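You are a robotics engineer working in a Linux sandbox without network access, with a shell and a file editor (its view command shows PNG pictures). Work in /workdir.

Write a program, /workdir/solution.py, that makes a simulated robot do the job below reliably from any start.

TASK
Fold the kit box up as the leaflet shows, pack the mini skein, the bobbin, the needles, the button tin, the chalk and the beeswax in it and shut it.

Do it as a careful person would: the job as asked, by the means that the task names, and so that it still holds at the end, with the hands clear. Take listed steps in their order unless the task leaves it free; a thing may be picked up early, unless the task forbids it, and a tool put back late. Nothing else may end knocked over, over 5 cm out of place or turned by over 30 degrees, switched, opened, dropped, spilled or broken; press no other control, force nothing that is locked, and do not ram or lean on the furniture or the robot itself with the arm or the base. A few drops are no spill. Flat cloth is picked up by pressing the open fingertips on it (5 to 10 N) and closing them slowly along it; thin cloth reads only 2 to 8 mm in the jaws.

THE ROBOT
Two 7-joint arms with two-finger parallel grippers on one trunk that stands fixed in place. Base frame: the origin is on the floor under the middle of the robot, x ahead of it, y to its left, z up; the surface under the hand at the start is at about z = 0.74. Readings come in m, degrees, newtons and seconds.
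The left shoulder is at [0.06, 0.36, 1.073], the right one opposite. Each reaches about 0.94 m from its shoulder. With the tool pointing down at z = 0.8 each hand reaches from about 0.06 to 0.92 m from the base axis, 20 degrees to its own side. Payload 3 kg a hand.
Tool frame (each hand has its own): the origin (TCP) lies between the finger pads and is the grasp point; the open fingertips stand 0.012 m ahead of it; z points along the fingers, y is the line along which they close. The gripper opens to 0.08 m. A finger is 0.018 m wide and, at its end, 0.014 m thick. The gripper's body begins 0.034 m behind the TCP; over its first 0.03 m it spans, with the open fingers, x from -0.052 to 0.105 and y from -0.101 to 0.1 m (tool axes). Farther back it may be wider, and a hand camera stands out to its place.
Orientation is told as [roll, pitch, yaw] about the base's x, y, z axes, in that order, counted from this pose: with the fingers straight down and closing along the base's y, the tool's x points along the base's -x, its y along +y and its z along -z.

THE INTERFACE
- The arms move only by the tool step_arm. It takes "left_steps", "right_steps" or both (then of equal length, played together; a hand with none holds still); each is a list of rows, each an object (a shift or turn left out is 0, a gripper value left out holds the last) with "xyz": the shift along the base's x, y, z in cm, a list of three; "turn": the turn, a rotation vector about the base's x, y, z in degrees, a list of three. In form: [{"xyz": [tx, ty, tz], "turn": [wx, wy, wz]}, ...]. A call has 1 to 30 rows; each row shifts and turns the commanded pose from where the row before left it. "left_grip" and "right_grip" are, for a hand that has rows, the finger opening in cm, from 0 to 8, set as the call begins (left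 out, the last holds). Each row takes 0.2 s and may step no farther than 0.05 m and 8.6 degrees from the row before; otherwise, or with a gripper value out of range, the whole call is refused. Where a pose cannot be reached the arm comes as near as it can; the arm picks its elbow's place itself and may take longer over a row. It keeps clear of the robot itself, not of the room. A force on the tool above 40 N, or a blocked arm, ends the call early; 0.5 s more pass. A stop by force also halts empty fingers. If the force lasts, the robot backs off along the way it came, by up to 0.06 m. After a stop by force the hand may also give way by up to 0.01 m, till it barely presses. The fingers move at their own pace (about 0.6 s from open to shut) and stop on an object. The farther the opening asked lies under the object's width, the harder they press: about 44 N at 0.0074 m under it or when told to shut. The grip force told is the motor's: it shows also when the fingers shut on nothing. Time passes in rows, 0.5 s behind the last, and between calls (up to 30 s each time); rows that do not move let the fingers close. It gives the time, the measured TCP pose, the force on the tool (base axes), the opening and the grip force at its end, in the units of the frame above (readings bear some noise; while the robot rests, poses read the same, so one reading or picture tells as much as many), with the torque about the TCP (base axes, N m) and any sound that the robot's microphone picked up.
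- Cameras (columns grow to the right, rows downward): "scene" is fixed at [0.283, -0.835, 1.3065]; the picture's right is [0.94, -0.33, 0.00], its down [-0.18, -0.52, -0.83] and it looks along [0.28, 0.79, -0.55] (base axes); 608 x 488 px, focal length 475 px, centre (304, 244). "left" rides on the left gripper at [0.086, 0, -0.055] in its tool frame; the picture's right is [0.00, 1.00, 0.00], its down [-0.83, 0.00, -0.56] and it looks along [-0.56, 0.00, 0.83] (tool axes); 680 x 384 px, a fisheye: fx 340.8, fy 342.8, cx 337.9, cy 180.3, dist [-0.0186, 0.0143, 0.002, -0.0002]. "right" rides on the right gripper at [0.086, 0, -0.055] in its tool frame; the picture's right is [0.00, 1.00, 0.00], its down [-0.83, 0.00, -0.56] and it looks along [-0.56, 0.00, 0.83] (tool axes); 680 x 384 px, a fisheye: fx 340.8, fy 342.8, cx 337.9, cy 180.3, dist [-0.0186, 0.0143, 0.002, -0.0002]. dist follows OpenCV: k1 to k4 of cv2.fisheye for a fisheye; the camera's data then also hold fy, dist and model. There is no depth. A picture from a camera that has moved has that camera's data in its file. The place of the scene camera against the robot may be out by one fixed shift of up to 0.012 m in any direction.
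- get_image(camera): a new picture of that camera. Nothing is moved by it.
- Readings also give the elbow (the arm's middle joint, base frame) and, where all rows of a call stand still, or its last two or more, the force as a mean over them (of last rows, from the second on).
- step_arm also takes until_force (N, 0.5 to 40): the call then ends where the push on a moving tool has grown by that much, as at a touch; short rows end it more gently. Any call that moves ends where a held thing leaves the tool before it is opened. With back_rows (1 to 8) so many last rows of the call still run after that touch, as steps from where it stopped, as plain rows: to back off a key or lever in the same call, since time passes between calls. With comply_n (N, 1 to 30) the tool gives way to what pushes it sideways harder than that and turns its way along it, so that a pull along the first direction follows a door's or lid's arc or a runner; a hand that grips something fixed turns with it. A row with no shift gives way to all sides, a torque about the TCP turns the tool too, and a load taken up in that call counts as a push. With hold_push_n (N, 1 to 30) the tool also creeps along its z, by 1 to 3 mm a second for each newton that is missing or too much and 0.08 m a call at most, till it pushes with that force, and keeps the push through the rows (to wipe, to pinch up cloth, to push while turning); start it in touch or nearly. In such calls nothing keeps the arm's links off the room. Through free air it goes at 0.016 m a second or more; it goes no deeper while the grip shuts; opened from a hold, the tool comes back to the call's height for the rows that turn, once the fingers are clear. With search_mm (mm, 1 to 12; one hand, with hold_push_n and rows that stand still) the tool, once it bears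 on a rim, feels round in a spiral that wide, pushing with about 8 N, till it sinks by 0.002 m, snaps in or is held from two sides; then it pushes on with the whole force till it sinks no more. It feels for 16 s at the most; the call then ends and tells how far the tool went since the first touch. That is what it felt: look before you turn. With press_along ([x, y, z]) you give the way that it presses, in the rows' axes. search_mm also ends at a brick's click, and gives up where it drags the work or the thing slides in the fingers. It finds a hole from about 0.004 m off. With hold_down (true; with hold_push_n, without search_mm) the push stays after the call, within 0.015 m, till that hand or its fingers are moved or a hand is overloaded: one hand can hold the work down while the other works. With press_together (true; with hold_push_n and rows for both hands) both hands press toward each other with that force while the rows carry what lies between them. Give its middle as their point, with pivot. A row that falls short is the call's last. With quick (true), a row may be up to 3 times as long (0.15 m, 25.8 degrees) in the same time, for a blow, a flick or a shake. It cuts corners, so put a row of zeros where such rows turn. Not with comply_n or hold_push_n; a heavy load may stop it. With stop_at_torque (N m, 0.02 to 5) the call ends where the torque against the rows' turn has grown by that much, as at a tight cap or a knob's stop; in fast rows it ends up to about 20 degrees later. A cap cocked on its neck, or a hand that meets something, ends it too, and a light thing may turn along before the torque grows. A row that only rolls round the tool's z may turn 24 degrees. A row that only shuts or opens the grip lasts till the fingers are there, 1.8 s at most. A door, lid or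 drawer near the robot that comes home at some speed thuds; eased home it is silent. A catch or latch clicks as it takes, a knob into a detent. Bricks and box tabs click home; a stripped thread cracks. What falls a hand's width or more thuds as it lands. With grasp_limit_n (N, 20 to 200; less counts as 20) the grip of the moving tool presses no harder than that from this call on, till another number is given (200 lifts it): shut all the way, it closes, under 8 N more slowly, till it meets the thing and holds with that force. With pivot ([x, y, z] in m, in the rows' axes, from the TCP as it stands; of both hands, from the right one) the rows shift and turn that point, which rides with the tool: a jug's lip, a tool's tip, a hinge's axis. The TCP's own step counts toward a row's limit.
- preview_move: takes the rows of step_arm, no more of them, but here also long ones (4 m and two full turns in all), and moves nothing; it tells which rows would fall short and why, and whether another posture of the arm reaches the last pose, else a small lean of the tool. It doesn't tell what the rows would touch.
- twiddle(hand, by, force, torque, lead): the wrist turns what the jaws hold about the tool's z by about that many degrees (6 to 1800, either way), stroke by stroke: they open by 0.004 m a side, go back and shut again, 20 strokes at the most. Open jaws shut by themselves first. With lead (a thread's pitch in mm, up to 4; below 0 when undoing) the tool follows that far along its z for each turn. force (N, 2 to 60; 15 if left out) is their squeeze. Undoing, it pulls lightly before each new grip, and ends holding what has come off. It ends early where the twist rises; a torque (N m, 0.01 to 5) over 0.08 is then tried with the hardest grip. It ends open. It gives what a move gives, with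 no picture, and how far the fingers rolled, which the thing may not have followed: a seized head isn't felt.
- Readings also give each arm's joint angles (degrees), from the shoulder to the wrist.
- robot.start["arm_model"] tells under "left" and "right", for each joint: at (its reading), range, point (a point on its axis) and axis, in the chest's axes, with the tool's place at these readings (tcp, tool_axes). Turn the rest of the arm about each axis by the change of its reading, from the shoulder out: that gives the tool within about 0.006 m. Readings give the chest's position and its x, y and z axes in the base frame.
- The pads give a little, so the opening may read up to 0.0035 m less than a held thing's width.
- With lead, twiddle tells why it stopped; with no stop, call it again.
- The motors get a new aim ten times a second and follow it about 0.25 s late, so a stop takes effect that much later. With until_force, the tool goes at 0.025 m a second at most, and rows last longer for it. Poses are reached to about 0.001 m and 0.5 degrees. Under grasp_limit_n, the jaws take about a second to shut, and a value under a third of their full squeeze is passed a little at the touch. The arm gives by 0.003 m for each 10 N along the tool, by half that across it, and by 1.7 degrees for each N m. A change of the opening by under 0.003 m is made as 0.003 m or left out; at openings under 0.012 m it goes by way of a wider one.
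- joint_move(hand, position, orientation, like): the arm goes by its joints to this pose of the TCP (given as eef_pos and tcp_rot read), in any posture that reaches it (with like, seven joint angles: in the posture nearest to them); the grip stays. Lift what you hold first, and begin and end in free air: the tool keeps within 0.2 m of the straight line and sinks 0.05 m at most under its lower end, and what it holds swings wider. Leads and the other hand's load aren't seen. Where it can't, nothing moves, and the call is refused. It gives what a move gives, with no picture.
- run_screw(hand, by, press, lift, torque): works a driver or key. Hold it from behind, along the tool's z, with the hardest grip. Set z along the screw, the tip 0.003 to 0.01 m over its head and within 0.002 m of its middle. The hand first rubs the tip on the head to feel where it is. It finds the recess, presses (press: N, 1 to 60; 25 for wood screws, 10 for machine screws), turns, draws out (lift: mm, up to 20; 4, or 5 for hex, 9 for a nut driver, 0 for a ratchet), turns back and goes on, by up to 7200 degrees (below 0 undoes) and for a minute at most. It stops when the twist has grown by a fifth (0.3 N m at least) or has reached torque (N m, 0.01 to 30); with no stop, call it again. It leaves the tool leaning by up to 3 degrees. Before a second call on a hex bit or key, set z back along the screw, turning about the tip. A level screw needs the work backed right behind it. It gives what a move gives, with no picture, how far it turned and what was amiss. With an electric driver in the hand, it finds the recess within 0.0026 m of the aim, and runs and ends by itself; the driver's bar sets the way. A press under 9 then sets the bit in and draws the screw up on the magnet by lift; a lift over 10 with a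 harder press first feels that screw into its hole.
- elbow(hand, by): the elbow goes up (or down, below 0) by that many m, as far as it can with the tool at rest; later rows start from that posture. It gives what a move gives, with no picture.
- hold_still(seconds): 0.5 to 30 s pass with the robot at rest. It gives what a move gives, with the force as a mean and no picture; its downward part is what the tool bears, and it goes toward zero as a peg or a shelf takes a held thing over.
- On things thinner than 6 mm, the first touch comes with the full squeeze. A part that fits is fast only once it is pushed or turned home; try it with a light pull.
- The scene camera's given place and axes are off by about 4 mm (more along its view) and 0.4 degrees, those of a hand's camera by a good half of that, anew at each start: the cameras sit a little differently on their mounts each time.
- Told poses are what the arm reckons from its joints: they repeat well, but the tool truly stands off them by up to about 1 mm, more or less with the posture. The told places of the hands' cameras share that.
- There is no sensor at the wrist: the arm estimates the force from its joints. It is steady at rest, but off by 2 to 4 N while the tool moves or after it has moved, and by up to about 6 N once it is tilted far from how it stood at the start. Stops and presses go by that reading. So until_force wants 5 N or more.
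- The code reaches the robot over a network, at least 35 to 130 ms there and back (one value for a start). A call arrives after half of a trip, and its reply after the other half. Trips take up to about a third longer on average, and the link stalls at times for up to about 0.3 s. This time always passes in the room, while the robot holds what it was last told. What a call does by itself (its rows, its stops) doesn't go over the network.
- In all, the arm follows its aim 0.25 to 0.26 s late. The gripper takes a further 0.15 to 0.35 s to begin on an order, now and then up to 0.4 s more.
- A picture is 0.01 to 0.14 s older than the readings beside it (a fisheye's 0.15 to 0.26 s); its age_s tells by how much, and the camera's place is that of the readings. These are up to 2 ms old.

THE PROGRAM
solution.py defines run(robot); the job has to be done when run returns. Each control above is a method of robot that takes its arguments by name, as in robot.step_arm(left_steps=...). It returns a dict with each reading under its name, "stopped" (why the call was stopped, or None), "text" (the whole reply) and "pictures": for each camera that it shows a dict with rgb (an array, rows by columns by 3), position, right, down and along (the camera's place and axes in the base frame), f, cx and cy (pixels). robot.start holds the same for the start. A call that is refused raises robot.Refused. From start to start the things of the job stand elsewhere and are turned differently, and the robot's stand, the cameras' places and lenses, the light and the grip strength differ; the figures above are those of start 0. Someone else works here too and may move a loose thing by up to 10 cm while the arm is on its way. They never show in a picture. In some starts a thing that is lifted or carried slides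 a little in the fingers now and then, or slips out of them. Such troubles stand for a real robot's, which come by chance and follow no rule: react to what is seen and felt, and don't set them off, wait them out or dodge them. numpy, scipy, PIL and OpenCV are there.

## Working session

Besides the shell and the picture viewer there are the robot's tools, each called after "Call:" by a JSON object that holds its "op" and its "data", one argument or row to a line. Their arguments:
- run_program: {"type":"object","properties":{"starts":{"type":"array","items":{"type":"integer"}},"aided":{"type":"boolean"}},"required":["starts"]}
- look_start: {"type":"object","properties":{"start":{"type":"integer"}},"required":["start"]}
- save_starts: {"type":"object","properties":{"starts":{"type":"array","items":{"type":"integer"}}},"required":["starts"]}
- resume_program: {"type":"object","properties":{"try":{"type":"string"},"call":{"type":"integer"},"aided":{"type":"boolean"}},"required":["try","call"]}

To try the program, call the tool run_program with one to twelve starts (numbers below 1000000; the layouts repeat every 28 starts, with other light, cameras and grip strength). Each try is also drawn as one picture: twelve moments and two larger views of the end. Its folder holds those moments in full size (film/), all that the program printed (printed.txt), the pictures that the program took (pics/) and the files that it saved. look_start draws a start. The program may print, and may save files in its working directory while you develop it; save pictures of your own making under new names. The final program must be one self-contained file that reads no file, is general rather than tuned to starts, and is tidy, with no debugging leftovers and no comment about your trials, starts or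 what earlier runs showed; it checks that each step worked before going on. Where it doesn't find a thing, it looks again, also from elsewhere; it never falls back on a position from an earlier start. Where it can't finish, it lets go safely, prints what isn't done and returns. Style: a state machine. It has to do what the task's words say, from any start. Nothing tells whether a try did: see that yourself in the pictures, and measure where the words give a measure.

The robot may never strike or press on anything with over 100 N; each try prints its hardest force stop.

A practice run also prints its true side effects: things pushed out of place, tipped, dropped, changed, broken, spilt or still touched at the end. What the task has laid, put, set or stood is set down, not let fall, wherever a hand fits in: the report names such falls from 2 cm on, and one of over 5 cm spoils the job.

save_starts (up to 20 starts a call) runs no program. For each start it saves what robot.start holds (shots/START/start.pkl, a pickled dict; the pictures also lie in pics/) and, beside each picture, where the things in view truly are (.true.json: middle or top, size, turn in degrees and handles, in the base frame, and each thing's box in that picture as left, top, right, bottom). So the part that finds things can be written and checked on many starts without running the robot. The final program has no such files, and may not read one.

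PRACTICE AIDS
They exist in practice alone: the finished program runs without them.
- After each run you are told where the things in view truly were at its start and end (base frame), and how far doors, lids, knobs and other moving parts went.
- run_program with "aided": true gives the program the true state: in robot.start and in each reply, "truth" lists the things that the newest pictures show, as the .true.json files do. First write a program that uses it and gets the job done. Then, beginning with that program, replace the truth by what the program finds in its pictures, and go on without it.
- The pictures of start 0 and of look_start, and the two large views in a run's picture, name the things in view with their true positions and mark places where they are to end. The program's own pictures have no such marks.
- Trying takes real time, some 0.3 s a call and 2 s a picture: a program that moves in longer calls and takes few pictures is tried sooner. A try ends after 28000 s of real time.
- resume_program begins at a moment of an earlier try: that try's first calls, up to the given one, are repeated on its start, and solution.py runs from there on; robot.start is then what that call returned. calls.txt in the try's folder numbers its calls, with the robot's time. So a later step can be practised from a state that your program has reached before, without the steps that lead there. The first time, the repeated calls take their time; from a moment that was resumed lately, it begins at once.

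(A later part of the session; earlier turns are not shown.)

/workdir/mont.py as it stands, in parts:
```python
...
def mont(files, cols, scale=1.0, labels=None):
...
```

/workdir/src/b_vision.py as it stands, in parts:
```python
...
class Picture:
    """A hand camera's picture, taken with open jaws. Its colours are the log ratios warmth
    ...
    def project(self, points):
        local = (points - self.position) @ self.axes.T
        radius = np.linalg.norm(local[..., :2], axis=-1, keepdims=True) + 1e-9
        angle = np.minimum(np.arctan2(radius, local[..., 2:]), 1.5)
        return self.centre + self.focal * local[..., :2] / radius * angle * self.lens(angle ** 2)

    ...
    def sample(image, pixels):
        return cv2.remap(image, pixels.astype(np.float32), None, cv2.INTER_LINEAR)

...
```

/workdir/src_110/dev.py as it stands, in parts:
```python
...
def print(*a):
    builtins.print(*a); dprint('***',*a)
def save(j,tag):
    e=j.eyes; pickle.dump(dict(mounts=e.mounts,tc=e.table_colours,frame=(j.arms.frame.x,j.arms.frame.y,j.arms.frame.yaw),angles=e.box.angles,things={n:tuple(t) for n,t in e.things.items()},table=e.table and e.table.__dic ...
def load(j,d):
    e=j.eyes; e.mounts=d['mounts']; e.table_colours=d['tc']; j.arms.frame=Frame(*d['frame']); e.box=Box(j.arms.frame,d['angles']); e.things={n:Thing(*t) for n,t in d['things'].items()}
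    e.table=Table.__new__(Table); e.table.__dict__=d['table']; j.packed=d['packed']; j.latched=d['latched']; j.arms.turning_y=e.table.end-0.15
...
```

Call:
{"op": "run_program", "data": {
  "starts": [140,141,154,155,160,162]
}}

```text
start 140: the program ran to its end; ended at 788 s after 411 calls; force stops 1, the hardest at 40 N; side effects: none; picture: runs/110_start140/film.png
truly, at the start (base frame, m): kit box middle [0.595, -0.046, 0.741], turned 154.0 degrees; mini skein middle [0.506, 0.352, 0.75], turned 78.0 degrees; kit box inside top [0.594, -0.048, 0.743], turned 154.0 degrees; bobbin middle [0.755, 0.31, 0.75], turned -61.0 degrees; needles middle [0.655, 0.513, 0.748], turned 79.0 degrees; button tin middle [0.521, 0.446, 0.749], turned 160.0 degrees; chalk middle [0.652, 0.375, 0.748], turned 75.0 degrees; beeswax middle [0.743, 0.212, 0.748], turned 160.0 degrees; kit box right back ear middle [0.422, -0.11, 0.741], turned to 0.0 degrees (shut 90.0, open 0.0); kit box right side middle [0.479, 0.009, 0.741], turned to 0.0 degrees (shut 90.0, open 0.0); kit box back wall middle [0.537, -0.166, 0.741], turned to -0.0 degrees (shut 90.0, open 0.0); kit box right lid wing middle [0.374, -0.234, 0.741], turned to 0.0 degrees (shut 90.0, open 0.0); kit box right front ear middle [0.537, 0.129, 0.741], turned to 0.0 degrees (shut 90.0, open 0.0); kit box lid middle [0.482, -0.282, 0.741], turned to 0.0 degrees (shut 90.0, open 0.0); kit box front wall middle [0.653, 0.074, 0.741], turned to -0.0 degrees (shut 90.0, open 0.0); kit box inner wall middle [0.678, 0.127, 0.741], turned to -0.0 degrees (shut 90.0, open 0.0)
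truly, at the end (base frame, m): kit box wall top middle [0.565, -0.008, 0.795], turned to 81.4 degrees (shut 90.0, open 0.0); kit box front wall middle [0.565, -0.005, 0.768], turned to 89.5 degrees (shut 90.0, open 0.0); kit box inner wall middle [0.565, -0.012, 0.769], turned to 97.8 degrees (shut 90.0, open 0.0); kit box lid middle [0.565, -0.119, 0.791], turned to 94.1 degrees (shut 90.0, open 0.0); kit box right lid wing middle [0.47, -0.116, 0.77], turned to 95.6 degrees (shut 90.0, open 0.0); kit box left side middle [0.667, -0.111, 0.768], turned to 89.7 degrees (shut 90.0, open 0.0); kit box right side middle [0.464, -0.112, 0.768], turned to 89.6 degrees (shut 90.0, open 0.0); kit box back wall middle [0.566, -0.219, 0.768], turned to 87.7 degrees (shut 90.0, open 0.0); kit box leaflet middle [0.933, -0.052, 0.873], turned -87.0 degrees; drilled block middle [0.595, -0.835, 0.752], turned -90.0 degrees
truly, parts that move: kit box right back ear turns from 90 (shut) to 0 (open) degrees: 0 at the start, -27.2 to 160.8 on the way, 89.5 at the end; kit box right side turns from 90 (shut) to 0 (open) degrees: 0 at the start, 0 to 147.3 on the way, 89.6 at the end; kit box back wall turns from 90 (shut) to 0 (open) degrees: -0 at the start, -0.6 to 90.5 on the way, 87.7 at the end; kit box right lid wing turns from 90 (shut) to 0 (open) degrees: 0 at the start, 0 to 163.7 on the way, 95.6 at the end; kit box right front ear turns from 90 (shut) to 0 (open) degrees: 0 at the start, -26.8 to 156.2 on the way, 89.6 at the end; kit box lid turns from 90 (shut) to 0 (open) degrees: 0 at the start, -2 to 94.1 on the way, 94.1 at the end; kit box front wall turns from 90 (shut) to 0 (open) degrees: -0 at the start, -0.2 to 90.7 on the way, 89.5 at the end; kit box inner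 wall turns from 90 (shut) to 0 (open) degrees: -0 at the start, -0 to 109.4 on the way, 97.8 at the end
Setback while trying to fold the lid's wings: stopped in row 8 (left hand): the force on the tool passed its limit at 40 N (the readings are from after the stop); the commanded pose is now the measured one
The box is folded, packed and shut.

start 141: the program ran to its end; ended at 1020 s after 546 calls; force stops 1, the hardest at 40 N; side effects: none; picture: runs/110_start141/film.png
truly, at the start (base frame, m): kit box middle [0.615, -0.036, 0.741], turned -169.0 degrees; mini skein middle [0.592, 0.271, 0.75], turned -123.0 degrees; kit box inside top [0.615, -0.038, 0.743], turned -169.0 degrees; bobbin middle [0.716, 0.333, 0.75], turned -5.0 degrees; needles middle [0.686, 0.264, 0.748], turned -110.0 degrees; button tin middle [0.484, 0.418, 0.749], turned 121.0 degrees; chalk middle [0.81, 0.222, 0.748], turned -66.0 degrees; beeswax middle [0.721, 0.189, 0.748], turned 31.0 degrees; kit box right side middle [0.489, -0.06, 0.741], turned to 0.0 degrees (shut 90.0, open 0.0); kit box right back ear middle [0.514, -0.19, 0.741], turned to 0.0 degrees (shut 90.0, open 0.0); kit box back wall middle [0.64, -0.167, 0.741], turned to -0.0 degrees (shut 90.0, open 0.0); kit box right front ear middle [0.464, 0.07, 0.741], turned to -0.0 degrees (shut 90.0, open 0.0); kit box front wall middle [0.59, 0.095, 0.741], turned to -0.0 degrees (shut 90.0, open 0.0); kit box inner wall middle [0.578, 0.153, 0.741], turned to 0.0 degrees (shut 90.0, open 0.0); kit box right lid wing middle [0.549, -0.318, 0.741], turned to 0.0 degrees (shut 90.0, open 0.0); kit box left side middle [0.741, -0.012, 0.741], turned to 0.0 degrees (shut 90.0, open 0.0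)
truly, at the end (base frame, m): kit box middle [0.517, -0.11, 0.741], turned -180.0 degrees; mini skein middle [0.556, -0.17, 0.753], turned 180.0 degrees; kit box inside top [0.517, -0.112, 0.743], turned -180.0 degrees; bobbin middle [0.48, -0.041, 0.753], turned -8.0 degrees; needles middle [0.479, -0.161, 0.751], turned 180.0 degrees; button tin middle [0.476, 0.486, 0.749], turned 117.0 degrees; chalk middle [0.81, 0.222, 0.748], turned -66.0 degrees; beeswax middle [0.721, 0.189, 0.748], turned 31.0 degrees; kit box lid flap middle [0.517, -0.486, 0.776], turned to 46.7 degrees (shut 90.0, open 0.0); kit box wall top middle [0.517, -0.006, 0.795], turned to 80.8 degrees (shut 90.0, open 0.0); kit box inner wall middle [0.517, -0.01, 0.77], turned to 98.3 degrees (shut 90.0, open 0.0); kit box lid middle [0.517, -0.371, 0.751], turned to 2.5 degrees (shut 90.0, open 0.0); kit box right lid wing middle [0.423, -0.373, 0.772], turned to 97.4 degrees (shut 90.0, open 0.0); kit box left lid wing middle [0.612, -0.373, 0.772], turned to 96.5 degrees (shut 90.0, open 0.0); kit box left side middle [0.618, -0.11, 0.768], turned to 89.8 degrees (shut 90.0, open 0.0); kit box right side middle [0.415, -0.11, 0.768], turned to 89.7 degrees (shut 90.0, open 0.0)
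truly, parts that move: kit box right side turns from 90 (shut) to 0 (open) degrees: 0 at the start, 0 to 147.4 on the way, 89.7 at the end; kit box right back ear turns from 90 (shut) to 0 (open) degrees: 0 at the start, -27.5 to 159.4 on the way, 91.2 at the end; kit box back wall turns from 90 (shut) to 0 (open) degrees: -0 at the start, -0.6 to 2.2 on the way, 2 at the end; kit box right front ear turns from 90 (shut) to 0 (open) degrees: -0 at the start, -27.1 to 160.1 on the way, 89.6 at the end; kit box front wall turns from 90 (shut) to 0 (open) degrees: -0 at the start, -0 to 90.8 on the way, 89.5 at the end; kit box inner wall turns from 90 (shut) to 0 (open) degrees: 0 at the start, 0 to 108.5 on the way, 98.3 at the end; kit box right lid wing turns from 90 (shut) to 0 (open) degrees: 0 at the start, 0 to 165.2 on the way, 97.4 at the end; kit box left side turns from 90 (shut) to 0 (open) degrees: 0 at the start, 0 to 147.1 on the way, 89.8 at the end
 line, as far along as the tool got
Setback while trying to pack the things: stopped in row 4 (left hand): the force on the tool changed by as much as was asked; the commanded pose now lies on the row's line, as far along as the tool got
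Setback while trying to pack the things: stopped in row 4 (left hand): the force on the tool changed by as much as was asked; the commanded pose now lies on the row's line, as far along as the tool got
Setback while trying to pack the things: stopped in row 4 (left hand): the force on the tool changed by as much as was asked; the commanded pose now lies on the row's line, as far along as the tool got
Setback while trying to pack the things: stopped in row 4 (left hand): the force on the tool changed by as much as was asked; the commanded pose now lies on the row's line, as far along as the tool got
Setback while trying to pack the things: stopped in row 4 (left hand): the force on the tool changed by as much as was asked; the commanded pose now lies on the row's line, as far along as the tool got
Setback while trying to pack the things: stopped in row 4 (left hand): the force on the tool changed by as much as was asked; the commanded pose now lies on the row's line, as far along as the tool got
Setback while trying to pack the things: stopped in row 4 (left hand): the force on the tool changed by as much as was asked; the commanded pose now lies on the row's line, as far along as the tool got
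Setback while trying to pack the things: stopped in row 4 (left hand): the force on the tool changed by as much as was asked; the commanded pose now lies on the row's line, as far along as the tool got
Setback while trying to pack the things: stopped in row 4 (left hand): the force on the tool changed by as much as was asked; the commanded pose now lies on the row's line, as far along as the tool got
Setback while trying to pack the things: stopped in row 4 (left hand): the force on the tool changed by as much as was asked; the commanded pose now lies on the row's line, as far along as the tool got
Setback while trying to pack the things: stopped in row 4 (left hand): the force on the tool changed by as much as was asked; the commanded pose now lies on the row's line, as far along as the tool got
Setback while trying to pack the things: stopped in row 4 (left hand): the force on the tool changed by as much as was asked; the commanded pose now lies on the row's line, as far along as the tool got
Not done: pack the things; shut the lid

start 154: the program ran to its end; ended at 791 s after 397 calls; force stops 1, the hardest at 40 N; side effects: none; picture: runs/110_start154/film.png
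truly, at the start (base frame, m): kit box middle [0.415, -0.053, 0.741], turned -149.0 degrees; mini skein middle [0.43, 0.234, 0.75], turned 31.0 degrees; kit box inside top [0.416, -0.054, 0.743], turned -149.0 degrees; bobbin middle [0.27, 0.187, 0.75], turned 1.0 degrees; needles middle [0.512, 0.358, 0.748], turned 89.0 degrees; button tin middle [0.424, 0.336, 0.749], turned -177.0 degrees; chalk middle [0.329, 0.279, 0.748], turned 85.0 degrees; beeswax middle [0.645, 0.179, 0.748], turned 15.0 degrees; kit box leaflet middle [0.796, -0.017, 0.873], turned -94.0 degrees; kit box left side middle [0.525, 0.013, 0.741], turned to 0.0 degrees (shut 90.0, open 0.0); kit box left back ear middle [0.593, -0.101, 0.741], turned to 0.0 degrees (shut 90.0, open 0.0); kit box left front ear middle [0.457, 0.127, 0.741], turned to -0.0 degrees (shut 90.0, open 0.0); kit box back wall middle [0.484, -0.167, 0.741], turned to -0.0 degrees (shut 90.0, open 0.0); kit box inner wall middle [0.317, 0.113, 0.741], turned to 0.0 degrees (shut 90.0, open 0.0); kit box left lid wing middle [0.653, -0.219, 0.741], turned to 0.0 degrees (shut 90.0, open 0.0); kit box wall top middle [0.332, 0.088, 0.741], turned to -0.0 degrees (shut 90.0, open 0.0)
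truly, at the end (base frame, m): kit box middle [0.484, -0.109, 0.741], turned 180.0 degrees; kit box wall top middle [0.484, -0.006, 0.795], turned to 80.5 degrees (shut 90.0, open 0.0); kit box front wall middle [0.484, -0.002, 0.768], turned to 89.5 degrees (shut 90.0, open 0.0); kit box inner wall middle [0.484, -0.009, 0.77], turned to 98.6 degrees (shut 90.0, open 0.0); kit box lid flap middle [0.484, -0.014, 0.766], turned to 85.7 degrees (shut 90.0, open 0.0); kit box lid middle [0.484, -0.116, 0.791], turned to 94.1 degrees (shut 90.0, open 0.0); kit box right lid wing middle [0.389, -0.113, 0.77], turned to 96.0 degrees (shut 90.0, open 0.0); kit box right side middle [0.382, -0.108, 0.768], turned to 89.6 degrees (shut 90.0, open 0.0); kit box left side middle [0.585, -0.11, 0.768], turned to 89.6 degrees (shut 90.0, open 0.0); kit box back wall middle [0.483, -0.217, 0.768], turned to 87.7 degrees (shut 90.0, open 0.0); kit box leaflet middle [0.796, -0.017, 0.873], turned -94.0 degrees
truly, parts that move: kit box left side turns from 90 (shut) to 0 (open) degrees: 0 at the start, 0 to 146.9 on the way, 89.6 at the end; kit box left back ear turns from 90 (shut) to 0 (open) degrees: 0 at the start, -26.4 to 159.6 on the way, 89.5 at the end; kit box left front ear turns from 90 (shut) to 0 (open) degrees: -0 at the start, -26 to 158.8 on the way, 89.6 at the end; kit box back wall turns from 90 (shut) to 0 (open) degrees: -0 at the start, -0.6 to 90.5 on the way, 87.7 at the end; kit box inner wall turns from 90 (shut) to 0 (open) degrees: 0 at the start, 0 to 108.8 on the way, 98.6 at the end; kit box left lid wing turns from 90 (shut) to 0 (open) degrees: 0 at the start, 0 to 162.4 on the way, 95.5 at the end; kit box wall top turns from 90 (shut) to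 0 (open) degrees: -0 at the start, -0.1 to 97.4 on the way, 80.5 at the end; kit box right side turns from 90 (shut) to 0 (open) degrees: 0 at the start, 0 to 147.7 on the way, 89.6 at the end
Setback while trying to lay the flat box where the hands can work on it: stopped in row 14 (left hand): the force on the tool passed its limit at 40 N (the readings are from after the stop); the commanded pose is now the measured one
The box is folded, packed and shut.

start 155: the program ran to its end; ended at 746 s after 381 calls; force stops 0; side effects: none; picture: runs/110_start155/film.png
truly, at the start (base frame, m): kit box middle [0.457, -0.117, 0.741], turned 167.0 degrees; mini skein middle [0.347, 0.186, 0.75], turned -103.0 degrees; kit box inside top [0.457, -0.118, 0.743], turned 167.0 degrees; bobbin middle [0.487, 0.275, 0.75], turned -68.0 degrees; needles middle [0.588, 0.428, 0.748], turned 160.0 degrees; button tin middle [0.307, 0.425, 0.749], turned -2.0 degrees; chalk middle [0.507, 0.347, 0.748], turned -134.0 degrees; beeswax middle [0.508, 0.202, 0.748], turned 127.0 degrees; kit box leaflet middle [0.74, -0.056, 0.873], turned -91.0 degrees; kit box left front ear middle [0.613, -0.017, 0.741], turned to -0.0 degrees (shut 90.0, open 0.0); kit box left side middle [0.582, -0.146, 0.741], turned to 0.0 degrees (shut 90.0, open 0.0); kit box front wall middle [0.488, 0.013, 0.741], turned to -0.0 degrees (shut 90.0, open 0.0); kit box wall top middle [0.495, 0.042, 0.741], turned to -0.0 degrees (shut 90.0, open 0.0); kit box inner wall middle [0.502, 0.071, 0.741], turned to 0.0 degrees (shut 90.0, open 0.0); kit box left back ear middle [0.551, -0.275, 0.741], turned to 0.0 degrees (shut 90.0, open 0.0); kit box back wall middle [0.427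, -0.246, 0.741], turned to -0.0 degrees (shut 90.0, open 0.0)
truly, at the end (base frame, m): kit box wall top middle [0.435, -0.005, 0.795], turned to 81.6 degrees (shut 90.0, open 0.0); kit box front wall middle [0.435, -0.002, 0.768], turned to 89.5 degrees (shut 90.0, open 0.0); kit box inner wall middle [0.435, -0.009, 0.769], turned to 97.5 degrees (shut 90.0, open 0.0); kit box lid flap middle [0.435, -0.013, 0.766], turned to 85.8 degrees (shut 90.0, open 0.0); kit box lid middle [0.435, -0.115, 0.791], turned to 94.0 degrees (shut 90.0, open 0.0); kit box left side middle [0.536, -0.109, 0.768], turned to 89.8 degrees (shut 90.0, open 0.0); kit box right lid wing middle [0.34, -0.112, 0.77], turned to 96.2 degrees (shut 90.0, open 0.0); kit box right side middle [0.333, -0.108, 0.768], turned to 89.7 degrees (shut 90.0, open 0.0); kit box back wall middle [0.434, -0.216, 0.768], turned to 87.8 degrees (shut 90.0, open 0.0); kit box leaflet middle [0.74, -0.056, 0.873], turned -91.0 degrees
truly, parts that move: kit box left front ear turns from 90 (shut) to 0 (open) degrees: -0 at the start, -27.8 to 159.7 on the way, 89.6 at the end; kit box left side turns from 90 (shut) to 0 (open) degrees: 0 at the start, 0 to 147.9 on the way, 89.8 at the end; kit box front wall turns from 90 (shut) to 0 (open) degrees: -0 at the start, -0.4 to 90.8 on the way, 89.5 at the end; kit box wall top turns from 90 (shut) to 0 (open) degrees: -0 at the start, -0.1 to 97.7 on the way, 81.6 at the end; kit box inner wall turns from 90 (shut) to 0 (open) degrees: 0 at the start, -0.1 to 108.6 on the way, 97.5 at the end; kit box left back ear turns from 90 (shut) to 0 (open) degrees: 0 at the start, -27.8 to 157.1 on the way, 89.5 at the end; kit box back wall turns from 90 (shut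) to 0 (open) degrees: -0 at the start, -0.6 to 90.5 on the way, 87.8 at the end; kit box right front ear turns from 90 (shut) to 0 (open) degrees: -0 at the start, -27.8 to 159.1 on the way, 89.6 at the end
The box is folded, packed and shut.

start 160: the program ran to its end; ended at 765 s after 389 calls; force stops 1, the hardest at 42 N; side effects: none; picture: runs/110_start160/film.png
truly, at the start (base frame, m): kit box middle [0.415, -0.021, 0.741], turned -172.0 degrees; mini skein middle [0.332, 0.289, 0.75], turned -69.0 degrees; kit box inside top [0.415, -0.023, 0.743], turned -172.0 degrees; bobbin middle [0.385, 0.375, 0.75], turned 47.0 degrees; needles middle [0.476, 0.441, 0.748], turned 114.0 degrees; button tin middle [0.569, 0.345, 0.749], turned 179.0 degrees; chalk middle [0.451, 0.277, 0.748], turned -157.0 degrees; beeswax middle [0.638, 0.348, 0.748], turned -105.0 degrees; kit box leaflet middle [0.742, -0.041, 0.873], turned -80.0 degrees; kit box left side middle [0.542, -0.003, 0.741], turned to 0.0 degrees (shut 90.0, open 0.0); kit box left front ear middle [0.523, 0.128, 0.741], turned to -0.0 degrees (shut 90.0, open 0.0); kit box left back ear middle [0.56, -0.135, 0.741], turned to 0.0 degrees (shut 90.0, open 0.0); kit box front wall middle [0.396, 0.111, 0.741], turned to -0.0 degrees (shut 90.0, open 0.0); kit box back wall middle [0.433, -0.153, 0.741], turned to -0.0 degrees (shut 90.0, open 0.0); kit box wall top middle [0.392, 0.141, 0.741], turned to -0.0 degrees (shut 90.0, open 0.0); kit box left lid wing middle [0.568, -0.267, 0.741], turned to 0.0 degrees (shut 90.0, open 0.0)
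truly, at the end (base frame, m): kit box wall top middle [0.406, -0.012, 0.795], turned to 82.1 degrees (shut 90.0, open 0.0); kit box front wall middle [0.406, -0.009, 0.768], turned to 89.5 degrees (shut 90.0, open 0.0); kit box inner wall middle [0.406, -0.016, 0.769], turned to 97.1 degrees (shut 90.0, open 0.0); kit box lid middle [0.406, -0.123, 0.792], turned to 93.7 degrees (shut 90.0, open 0.0); kit box left side middle [0.507, -0.116, 0.768], turned to 89.8 degrees (shut 90.0, open 0.0); kit box back wall middle [0.405, -0.223, 0.768], turned to 87.7 degrees (shut 90.0, open 0.0); kit box right lid wing middle [0.311, -0.119, 0.771], turned to 95.5 degrees (shut 90.0, open 0.0); kit box right side middle [0.304, -0.115, 0.768], turned to 89.5 degrees (shut 90.0, open 0.0); kit box leaflet middle [0.758, -0.022, 0.873], turned -85.0 degrees
truly, parts that move: kit box left side turns from 90 (shut) to 0 (open) degrees: 0 at the start, 0 to 148.3 on the way, 89.8 at the end; kit box left front ear turns from 90 (shut) to 0 (open) degrees: -0 at the start, -28.7 to 156.8 on the way, 89.6 at the end; kit box left back ear turns from 90 (shut) to 0 (open) degrees: 0 at the start, -29.2 to 158.3 on the way, 89.5 at the end; kit box front wall turns from 90 (shut) to 0 (open) degrees: -0 at the start, -0.1 to 90.7 on the way, 89.5 at the end; kit box back wall turns from 90 (shut) to 0 (open) degrees: -0 at the start, -0.8 to 90.5 on the way, 87.7 at the end; kit box wall top turns from 90 (shut) to 0 (open) degrees: -0 at the start, -0 to 98.1 on the way, 82.1 at the end; kit box left lid wing turns from 90 (shut) to 0 (open) degrees: 0 at the start, -0.6 to 162.8 on the way, 95.3 at the end; kit box inner wall turns from 90 (shut) to 0 (open) degrees: 0 at the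 start, 0 to 109.2 on the way, 97.1 at the end
Setback while trying to fold the side walls up: stopped in row 2 (left hand): the force on the tool passed its limit at 42 N (the readings are from after the stop); the commanded pose is now the measured one
The box is folded, packed and shut.

start 162: the program ran to its end; ended at 765 s after 410 calls; force stops 0; side effects: none; picture: runs/110_start162/film.png
truly, at the start (base frame, m): kit box middle [0.589, -0.073, 0.741], turned 150.0 degrees; mini skein middle [0.679, 0.216, 0.75], turned 99.0 degrees; kit box inside top [0.588, -0.074, 0.743], turned 150.0 degrees; bobbin middle [0.534, 0.284, 0.75], turned -110.0 degrees; needles middle [0.718, 0.306, 0.748], turned 50.0 degrees; button tin middle [0.438, 0.313, 0.749], turned 103.0 degrees; chalk middle [0.492, 0.182, 0.748], turned 56.0 degrees; beeswax middle [0.638, 0.378, 0.748], turned -61.0 degrees; kit box right side middle [0.478, -0.009, 0.741], turned to 0.0 degrees (shut 90.0, open 0.0); kit box right back ear middle [0.413, -0.125, 0.741], turned to 0.0 degrees (shut 90.0, open 0.0); kit box back wall middle [0.524, -0.189, 0.741], turned to -0.0 degrees (shut 90.0, open 0.0); kit box right front ear middle [0.543, 0.106, 0.741], turned to -0.0 degrees (shut 90.0, open 0.0); kit box front wall middle [0.655, 0.043, 0.741], turned to -0.0 degrees (shut 90.0, open 0.0); kit box wall top middle [0.67, 0.069, 0.741], turned to -0.0 degrees (shut 90.0, open 0.0); kit box right lid wing middle [0.356, -0.245, 0.741], turned to 0.0 degrees (shut 90.0, open 0.0); kit box left side middle [0.701, -0.136, 0.741], turned to 0.0 degrees (shut 90.0, open 0.0)
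truly, at the end (base frame, m): kit box middle [0.516, -0.111, 0.741], turned 180.0 degrees; kit box wall top middle [0.516, -0.008, 0.795], turned to 82.1 degrees (shut 90.0, open 0.0); kit box front wall middle [0.516, -0.004, 0.768], turned to 89.5 degrees (shut 90.0, open 0.0); kit box inner wall middle [0.516, -0.011, 0.769], turned to 97.1 degrees (shut 90.0, open 0.0); kit box lid middle [0.516, -0.118, 0.792], turned to 93.5 degrees (shut 90.0, open 0.0); kit box right lid wing middle [0.421, -0.114, 0.771], turned to 95.8 degrees (shut 90.0, open 0.0); kit box right side middle [0.414, -0.111, 0.768], turned to 89.8 degrees (shut 90.0, open 0.0); kit box left side middle [0.617, -0.112, 0.768], turned to 89.8 degrees (shut 90.0, open 0.0); kit box back wall middle [0.515, -0.219, 0.768], turned to 87.7 degrees (shut 90.0, open 0.0); cot spindle middle [0.52, -0.818, 0.806], turned 180.0 degrees; cot spindle middle [0.57, -0.818, 0.806], turned 180.0 degrees; kit box leaflet middle [0.936, 0.02, 0.873], turned -90.0 degrees; cot spindle middle [0.57, -0.863, 0.806], turned 180.0 degrees
truly, parts that move: kit box right side turns from 90 (shut) to 0 (open) degrees: 0 at the start, 0 to 147.9 on the way, 89.8 at the end; kit box right back ear turns from 90 (shut) to 0 (open) degrees: 0 at the start, -27.9 to 159.6 on the way, 89.5 at the end; kit box back wall turns from 90 (shut) to 0 (open) degrees: -0 at the start, -0.3 to 90.5 on the way, 87.7 at the end; kit box right front ear turns from 90 (shut) to 0 (open) degrees: -0 at the start, -27.8 to 159.1 on the way, 89.6 at the end; kit box front wall turns from 90 (shut) to 0 (open) degrees: -0 at the start, -0.3 to 90.7 on the way, 89.5 at the end; kit box wall top turns from 90 (shut) to 0 (open) degrees: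 -0 at the start, -0 to 98.2 on the way, 82.1 at the end; kit box right lid wing turns from 90 (shut) to 0 (open) degrees: 0 at the start, 0 to 164.1 on the way, 95.8 at the end; kit box left side turns from 90 (shut) to 0 (open) degrees: 0 at the start, 0 to 147.2 on the way, 89.8 at the end
Setback while trying to pack the things: stopped in row 4 (left hand): the force on the tool changed by as much as was asked; the commanded pose now lies on the row's line, as far along as the tool got
The box is folded, packed and shut.
```

```bash
cd /workdir; cut -c1-170 runs/110_start141/printed.txt | uniq -c; ls runs/110_start141/pics | grep png | tail -60 | tr '\n' ' '; ls runs/110_start141/film; awk 'NR>310 && NR<400' runs/110_start141/calls.txt | awk '{printf "%s:%s:%s ",$1,$2,substr($4,1,5)}'
```

```text
      1 Setback while trying to pack the things: stopped in row 10 (left hand): the held thing left the tool; the commanded pose is now the measured one
      1 Setback while trying to pack the things: the thing is not squarely in the jaws
      3 Setback while trying to pack the things: stopped in row 4 (left hand): the force on the tool changed by as much as was asked; the commanded pose now lies on the row's lin
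      1 Setback while trying to pack the things: stopped in row 4 (left hand): the force on the tool passed its limit at 40 N (the readings are from after the stop); the commande
     15 Setback while trying to pack the things: stopped in row 4 (left hand): the force on the tool changed by as much as was asked; the commanded pose now lies on the row's lin
      1 Not done: pack the things; shut the lid
040_left.png 041_right.png 043_left.png 044_right.png 075_left.png 076_right.png 104_left.png 105_right.png 107_left.png 108_right.png 141_left.png 142_right.png 145_left.png 146_right.png 181_left.png 182_right.png 184_left.png 185_right.png 216_left.png 217_right.png 219_left.png 220_right.png 243_left.png 244_right.png 246_left.png 247_right.png 268_left.png 269_right.png 289_left.png 290_right.png 299_left.png 300_right.png 303_left.png 312_right.png 319_left.png 327_right.png 335_left.png 349_left.png 359_right.png 366_left.png 382_left.png 386_left.png 398_left.png 409_left.png 421_left.png 432_left.png 444_left.png 455_left.png 467_left.png 478_left.png 490_left.png 501_left.png 513_left.png 524_left.png 536_left.png 547_left.png 559_left.png 570_left.png 582_left.png 593_left.png 00_0s.png
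01_45s.png
02_82s.png
03_121s.png
04_176s.png
05_251s.png
06_318s.png
07_442s.png
08_613s.png
09_759s.png
10_888s.png
11_1020s.png
311:588.3:step_ 312:590.1:joint 313:591.1:step_ 314:591.1:get_i 315:593.1:step_ 316:595.2:step_ 317:597.0:step_ 318:599.4:step_ 319:601.9:joint 320:603.5:step_ 321:603.6:get_i 322:604.8:step_ 323:606.2:step_ 324:607.7:step_ 325:611.1:step_ 326:613.5:step_ 327:614.6:step_ 328:616.6:step_ 329:617.7:step_ 330:618.5:step_ 331:620.5:joint 332:621.5:joint 333:623.1:step_ 334:625.1:joint 335:626.2:step_ 336:626.3:get_i 337:627.1:step_ 338:630.2:joint 339:631.7:step_ 340:631.8:get_i 341:633.1:step_ 342:634.6:step_ 343:636.1:step_ 344:637.8:step_ 345:639.2:step_ 346:643.9:joint 347:645.0:joint 348:646.5:step_ 349:650.8:joint 350:652.3:step_ 351:652.4:get_i 352:653.6:step_ 353:655.2:step_ 354:656.6:step_ 355:658.4:step_ 356:659.8:step_ 357:664.5:joint 358:665.6:joint 359:667.1:step_ 360:671.4:joint 361:672.9:step_ 362:673.0:get_i 363:674.2:step_ 364:675.8:step_ 365:677.2:step_ 366:678.9:step_ 367:680.3:step_ 368:685.0:joint 369:686.1:joint 370:687.6:step_ 371:691.9:joint 372:693.4:step_ 373:693.5:get_i 374:694.7:step_ 375:696.3:step_ 376:697.5:step_ 377:699.3:step_ 378:700.6:step_ 379:705.4:joint 380:706.4:joint 381:708.0:step_ 382:712.2:joint 383:713.8:step_ 384:713.8:get_i 385:715.1:step_ 386:716.6:step_ 387:718.1:step_ 388:719.8:step_ 389:721.2:step_ 390:726.0:joint 391:727.0:joint 392:728.8:step_ 393:733.0:joint 394:734.5:step_ 395:734.6:get_i 396:735.9:step_ 397:737.4:step_ 398:738.9:step_ 399:740.6:step_ 
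```

View /workdir/runs/110_start141/film.png

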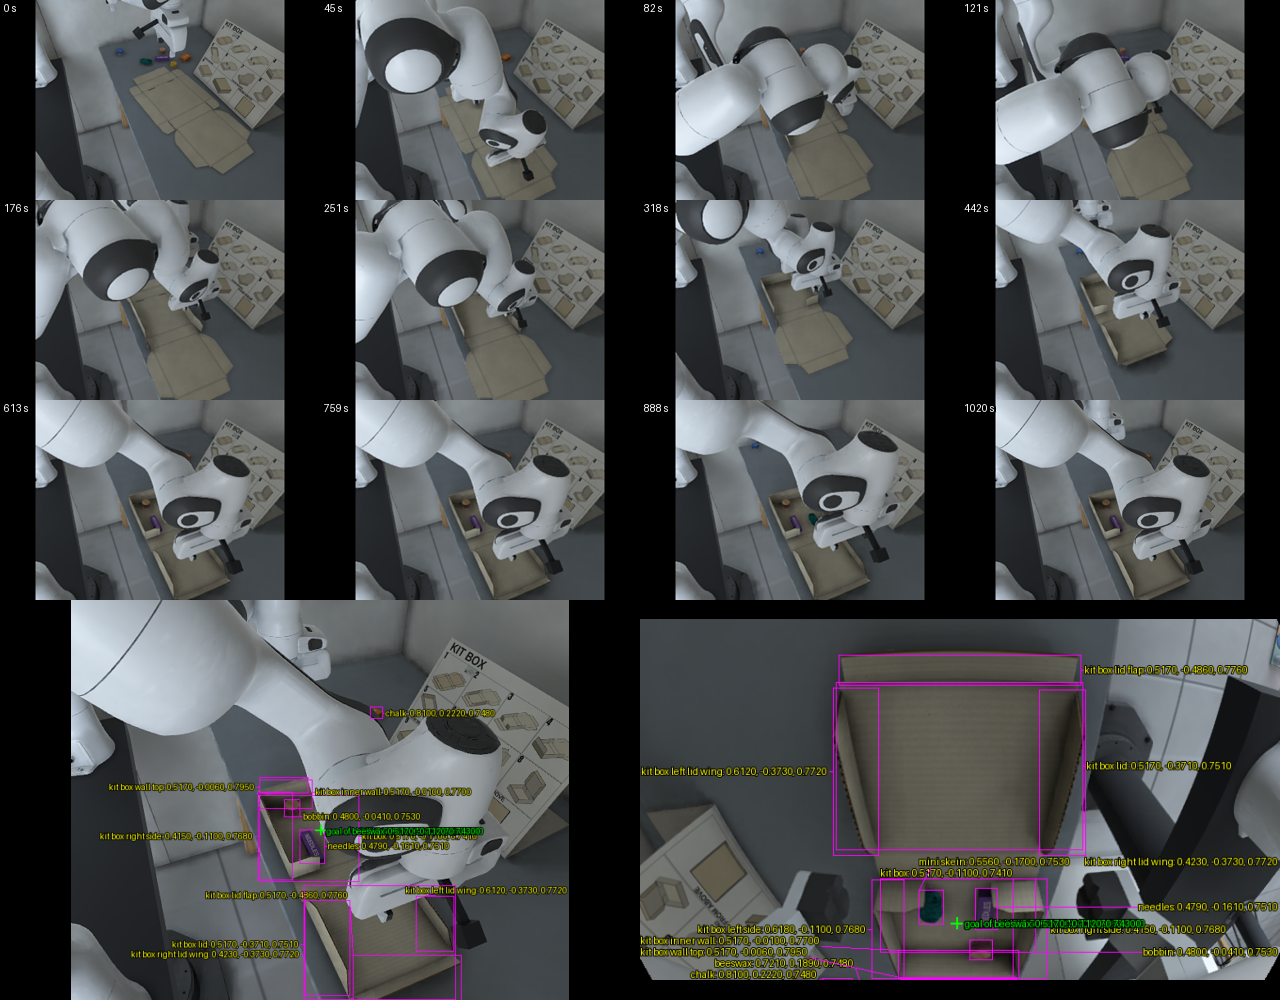

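```bash
cd /workdir && cat mont.py | head -20; python3 - <<'E'
from PIL import Image
import json,numpy as np
np.set_printoptions(precision=3,suppress=True)
fs=['366','382','386','398']
im=Image.new('RGB',(1360,768))
for i,f in enumerate(fs):
    im.paste(Image.open(f'/workdir/runs/110_start141/pics/{f}_left.png'),(680*(i%2),384*(i//2)))
    d=json.load(open(f'/workdir/runs/110_start141/pics/{f}_left.json')); print(f,{k:np.array(d[k]) for k in('position','right','down','along')})
im.save('/tmp/m.png')
E
```

```text
import sys, cv2, numpy as np
def mont(files, cols, scale=1.0, labels=None):
    ims=[cv2.imread(f) if isinstance(f,str) else f for f in files]
    ims=[cv2.resize(i,None,fx=scale,fy=scale,interpolation=cv2.INTER_AREA if scale<1 else cv2.INTER_CUBIC) for i in ims]
    h=max(i.shape[0] for i in ims); w=max(i.shape[1] for i in ims)
    rows=(len(ims)+cols-1)//cols
    M=np.zeros((rows*h,cols*w,3),np.uint8)
    for k,i in enumerate(ims):
        r,c=divmod(k,cols); M[r*h:r*h+i.shape[0],c*w:c*w+i.shape[1]]=i
        if labels: cv2.putText(M,str(labels[k]),(c*w+4,r*h+16),0,0.5,(0,255,255),1)
    return M
if __name__=='__main__':
    out=sys.argv[1]; cols=int(sys.argv[2]); sc=float(sys.argv[3]); fs=sys.argv[4:]
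    cv2.imwrite(out,mont(fs,cols,sc,[f[-28:] for f in fs]))
366 {'position': array([0.4  , 0.428, 0.906]), 'right': array([ 0.121,  0.993, -0.001]), 'down': array([ 0.82 , -0.1  ,  0.564]), 'along': array([ 0.56 , -0.07 , -0.826])}
382 {'position': array([0.399, 0.427, 0.908]), 'right': array([0.104, 0.995, 0.002]), 'down': array([ 0.823, -0.087,  0.562]), 'along': array([ 0.559, -0.057, -0.827])}
386 {'position': array([0.471, 0.406, 0.907]), 'right': array([-1.   ,  0.003,  0.002]), 'down': array([0.004, 0.825, 0.565]), 'along': array([ 0.   ,  0.565, -0.825])}
398 {'position': array([0.47 , 0.407, 0.907]), 'right': array([-1.   ,  0.002, -0.001]), 'down': array([0.001, 0.828, 0.56 ]), 'along': array([ 0.001,  0.56 , -0.828])}
```

View /tmp/m.png

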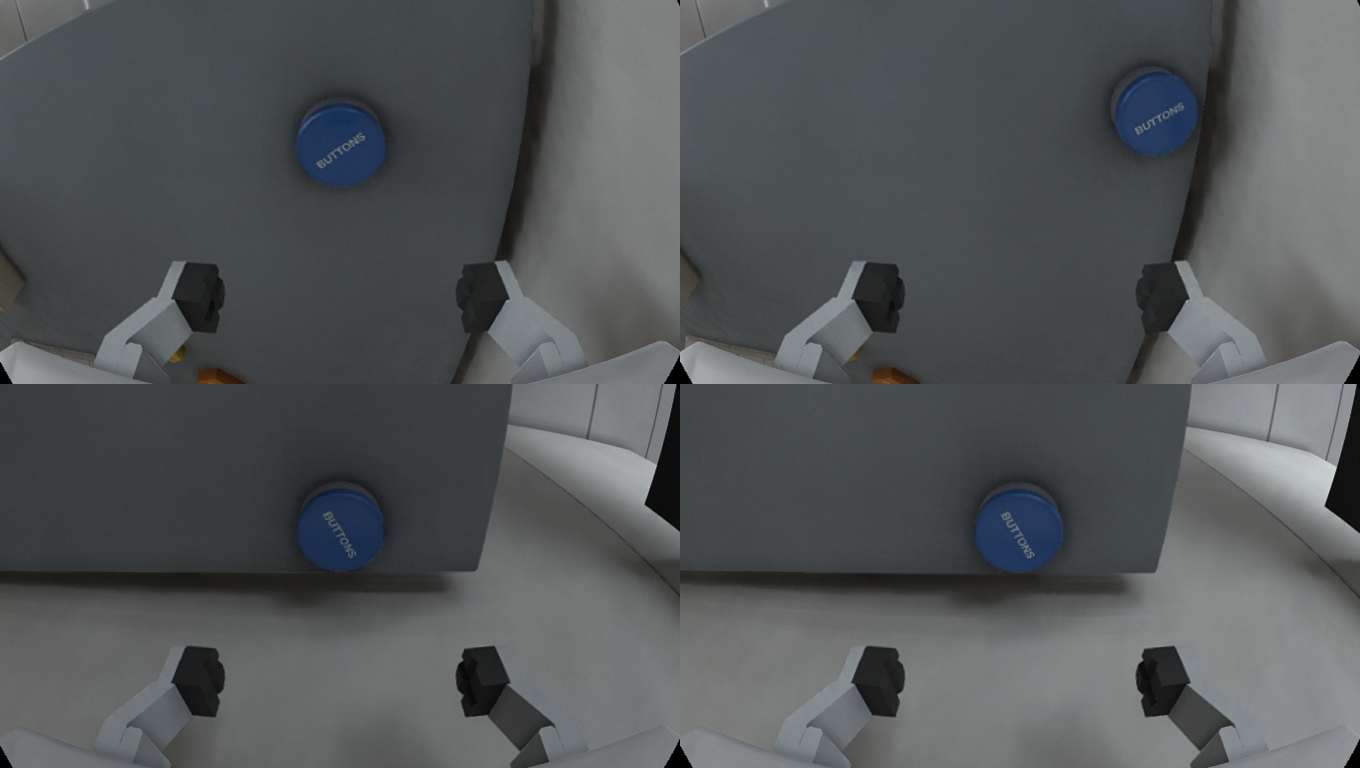

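```bash
cd /workdir && ls runs/110_start160/pics | grep png | tr '\n' ' '; ls runs/110_start160/film | tr '\n' ' '; head -100 runs/110_start160/calls.txt | awk '{printf "%s:%s:%s ",$1,$2,substr($4,1,5)}'; python3 mont.py /tmp/m.png 4 0.55 runs/110_start160/film/*.png
```

```text
000_left.png 000_right.png 000_scene.png 006_left.png 007_right.png 012_left.png 013_right.png 015_left.png 016_right.png 028_left.png 029_right.png 032_left.png 033_right.png 051_left.png 052_right.png 083_left.png 084_right.png 112_left.png 113_right.png 115_left.png 116_right.png 149_left.png 150_right.png 153_left.png 154_right.png 188_left.png 189_right.png 191_left.png 192_right.png 223_left.png 224_right.png 226_left.png 227_right.png 249_left.png 250_right.png 252_left.png 253_right.png 274_left.png 275_right.png 296_left.png 297_right.png 306_left.png 307_right.png 310_left.png 319_right.png 326_left.png 334_right.png 342_left.png 350_right.png 358_left.png 367_right.png 375_left.png 383_right.png 390_left.png 399_right.png 406_left.png 407_right.png 409_left.png 410_right.png 414_left.png 415_right.png 424_left.png 425_right.png 439_left.png 440_right.png 00_0s.png 01_39s.png 02_62s.png 03_102s.png 04_129s.png 05_187s.png 06_235s.png 07_329s.png 08_411s.png 09_570s.png 10_666s.png 11_765s.png 1:1.2:step_ 2:2.6:joint 3:5.4:joint 4:6.3:step_ 5:6.4:get_i 6:6.5:get_i 7:9.8:joint 8:13.6:joint 9:14.5:step_ 10:14.6:get_i 11:14.7:get_i 12:16.3:step_ 13:16.4:get_i 14:16.5:get_i 15:18.8:step_ 16:21.0:step_ 17:27.6:step_ 18:30.7:step_ 19:32.3:step_ 20:33.8:joint 21:35.5:joint 22:37.6:step_ 23:37.6:get_i 24:37.8:get_i 25:38.9:step_ 26:38.9:get_i 27:39.0:get_i 28:42.3:joint 29:44.1:step_ 30:46.8:step_ 31:48.6:step_ 32:50.2:step_ 33:52.3:step_ 34:53.3:step_ 35:55.5:step_ 36:57.2:step_ 37:59.3:joint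 38:62.3:joint 39:64.1:step_ 40:65.1:step_ 41:65.1:get_i 42:65.2:get_i 43:68.6:joint 44:70.4:step_ 45:73.2:step_ 46:74.9:step_ 47:76.5:step_ 48:78.7:step_ 49:83.4:step_ 50:87.4:step_ 51:89.6:step_ 52:92.7:step_ 53:96.1:step_ 54:99.1:step_ 55:102.0:step_ 56:105.0:step_ 57:108.0:step_ 58:110.3:step_ 59:111.7:step_ 60:113.9:step_ 61:116.3:joint 62:119.4:joint 63:121.0:step_ 64:121.0:get_i 65:121.1:get_i 66:124.6:joint 67:126.3:step_ 68:129.1:step_ 69:130.7:step_ 70:132.3:step_ 71:134.4:step_ 72:139.4:step_ 73:143.3:step_ 74:145.5:step_ 75:148.7:step_ 76:152.1:step_ 77:155.2:step_ 78:158.2:step_ 79:161.2:step_ 80:164.1:step_ 81:166.5:step_ 82:168.6:step_ 83:170.9:step_ 84:173.8:joint 85:176.6:joint 86:177.6:step_ 87:177.7:get_i 88:177.8:get_i 89:179.0:step_ 90:179.1:get_i 91:179.2:get_i 92:181.0:joint 93:182.6:step_ 94:185.0:joint 95:186.5:step_ 96:187.2:step_ 97:189.0:step_ 98:190.2:step_ 99:194.2:step_ 100:197.7:hold_ 
```

View /tmp/m.png

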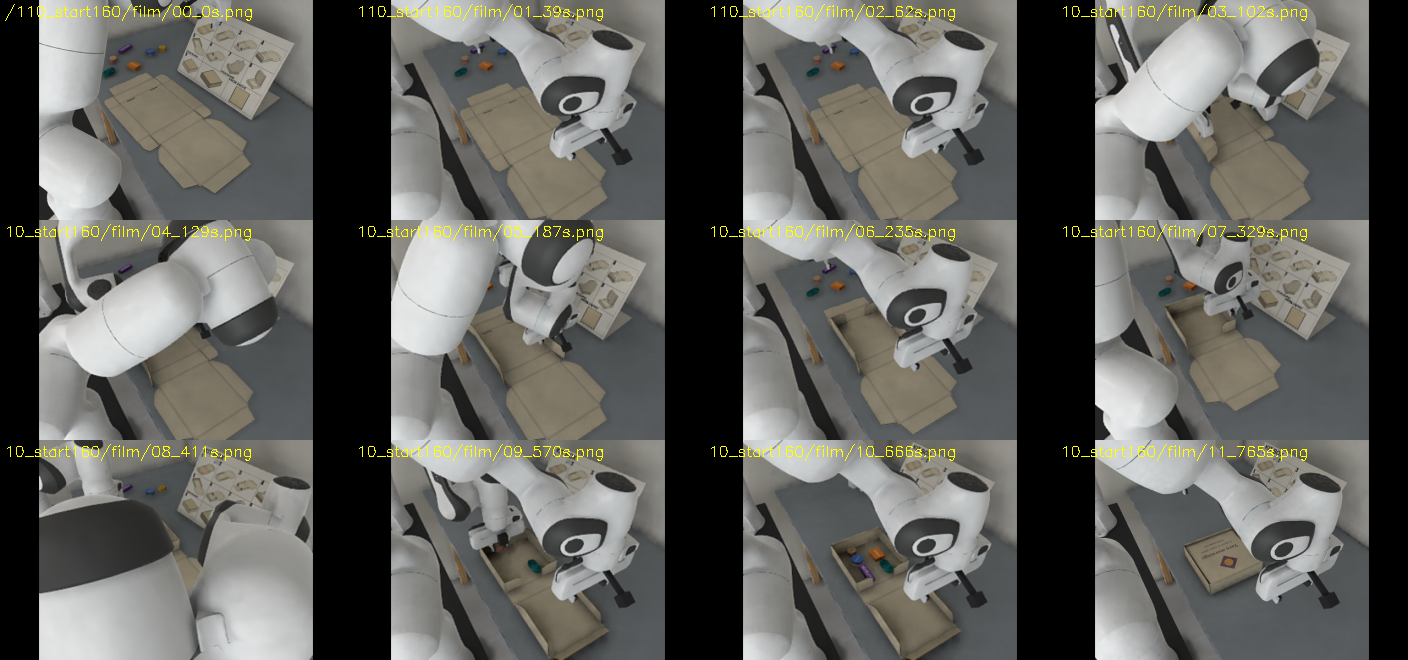

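```bash
cd /workdir && python3 - <<'E'
import cv2,glob,numpy as np
from mont import mont
fs=sorted(glob.glob('runs/110_start160/film/*.png'))
ims=[cv2.imread(f)[20:300,440:660] for f in fs]
for i in ims:
    for x in range(0,220,40): cv2.line(i,(x,0),(x,280),(0,0,255),1)
cv2.imwrite('/tmp/m.png',mont(ims,6,1,[f[-10:] for f in fs]))
E
```

```text
(no output)
```

View /tmp/m.png

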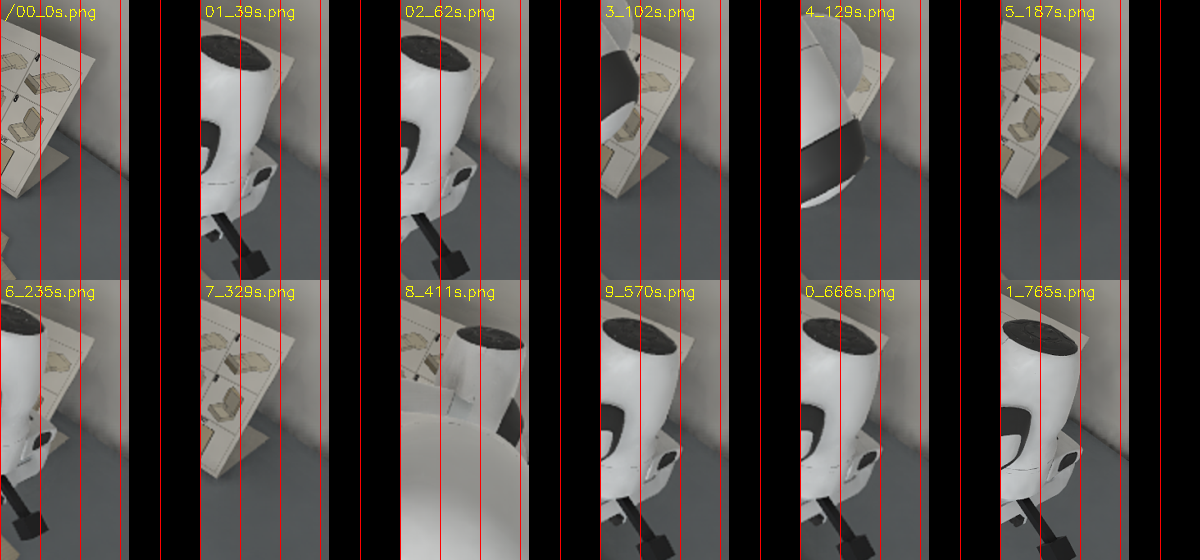

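```bash
cd /workdir && cat > /tmp/leaf.py <<'E'
import cv2,glob,numpy as np,json,sys
sys.path.insert(0,'/workdir')
from mont import mont
exec(''.join(open(f).read() for f in sorted(glob.glob('/workdir/src/[abcd]_*.py'))))
run=sys.argv[1]; ims=[];lab=[]
X,Y=np.meshgrid(np.arange(0.85,0.25,-0.002),np.arange(0.3,-0.5,-0.002),indexing='ij'); P=np.dstack([X,Y,np.full(X.shape,0.74)])
for n in sys.argv[2:]:
    f=glob.glob(f'/workdir/runs/{run}/pics/{n}_*.png')[0]; d=json.load(open(f[:-3]+'json')); d['rgb']=cv2.imread(f)[...,::-1].copy()
    p=Picture('left',d,np.zeros(6)); im=p.sample(cv2.imread(f),p.project(P))
    for x in (0.6,0.65): cv2.line(im,(0,int((0.85-x)/0.002)),(400,int((0.85-x)/0.002)),(0,0,255),1)
    ims.append(im); lab.append(n)
cv2.imwrite('/tmp/m.png',mont(ims,3,1,lab))
E
python3 /tmp/leaf.py 110_start160 192 224 250 275 297 307;  grep -n get_image runs/110_start160/calls.txt | awk '{printf "%s:%s ",$1,$2}' | cut -d: -f2- | tr ' ' '\n' | cut -d: -f2- | tr '\n' ' '
```

```text
6.4 6:6.5 10:14.6 11:14.7 13:16.4 14:16.5 23:37.6 24:37.8 26:38.9 27:39.0 41:65.1 42:65.2 64:121.0 65:121.1 87:177.7 88:177.8 90:179.1 91:179.2 120:234.1 121:234.2 123:235.5 124:235.6 154:303.4 155:303.5 157:304.9 158:305.0 186:357.4 187:357.5 189:358.8 190:358.9 210:401.8 211:401.9 213:403.4 214:403.6 233:455.2 234:455.3 253:506.2 254:506.3 262:523.5 263:523.6 266:528.1 274:540.8 281:553.4 289:566.3 296:579.5 304:594.3 311:608.0 320:623.2 327:635.8 335:646.7 342:659.8 350:671.1 357:681.5 358:681.6 360:684.1 361:684.2 365:687.9 366:688.0 374:719.0 375:719.1 388:764.4 389:764.5  
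```

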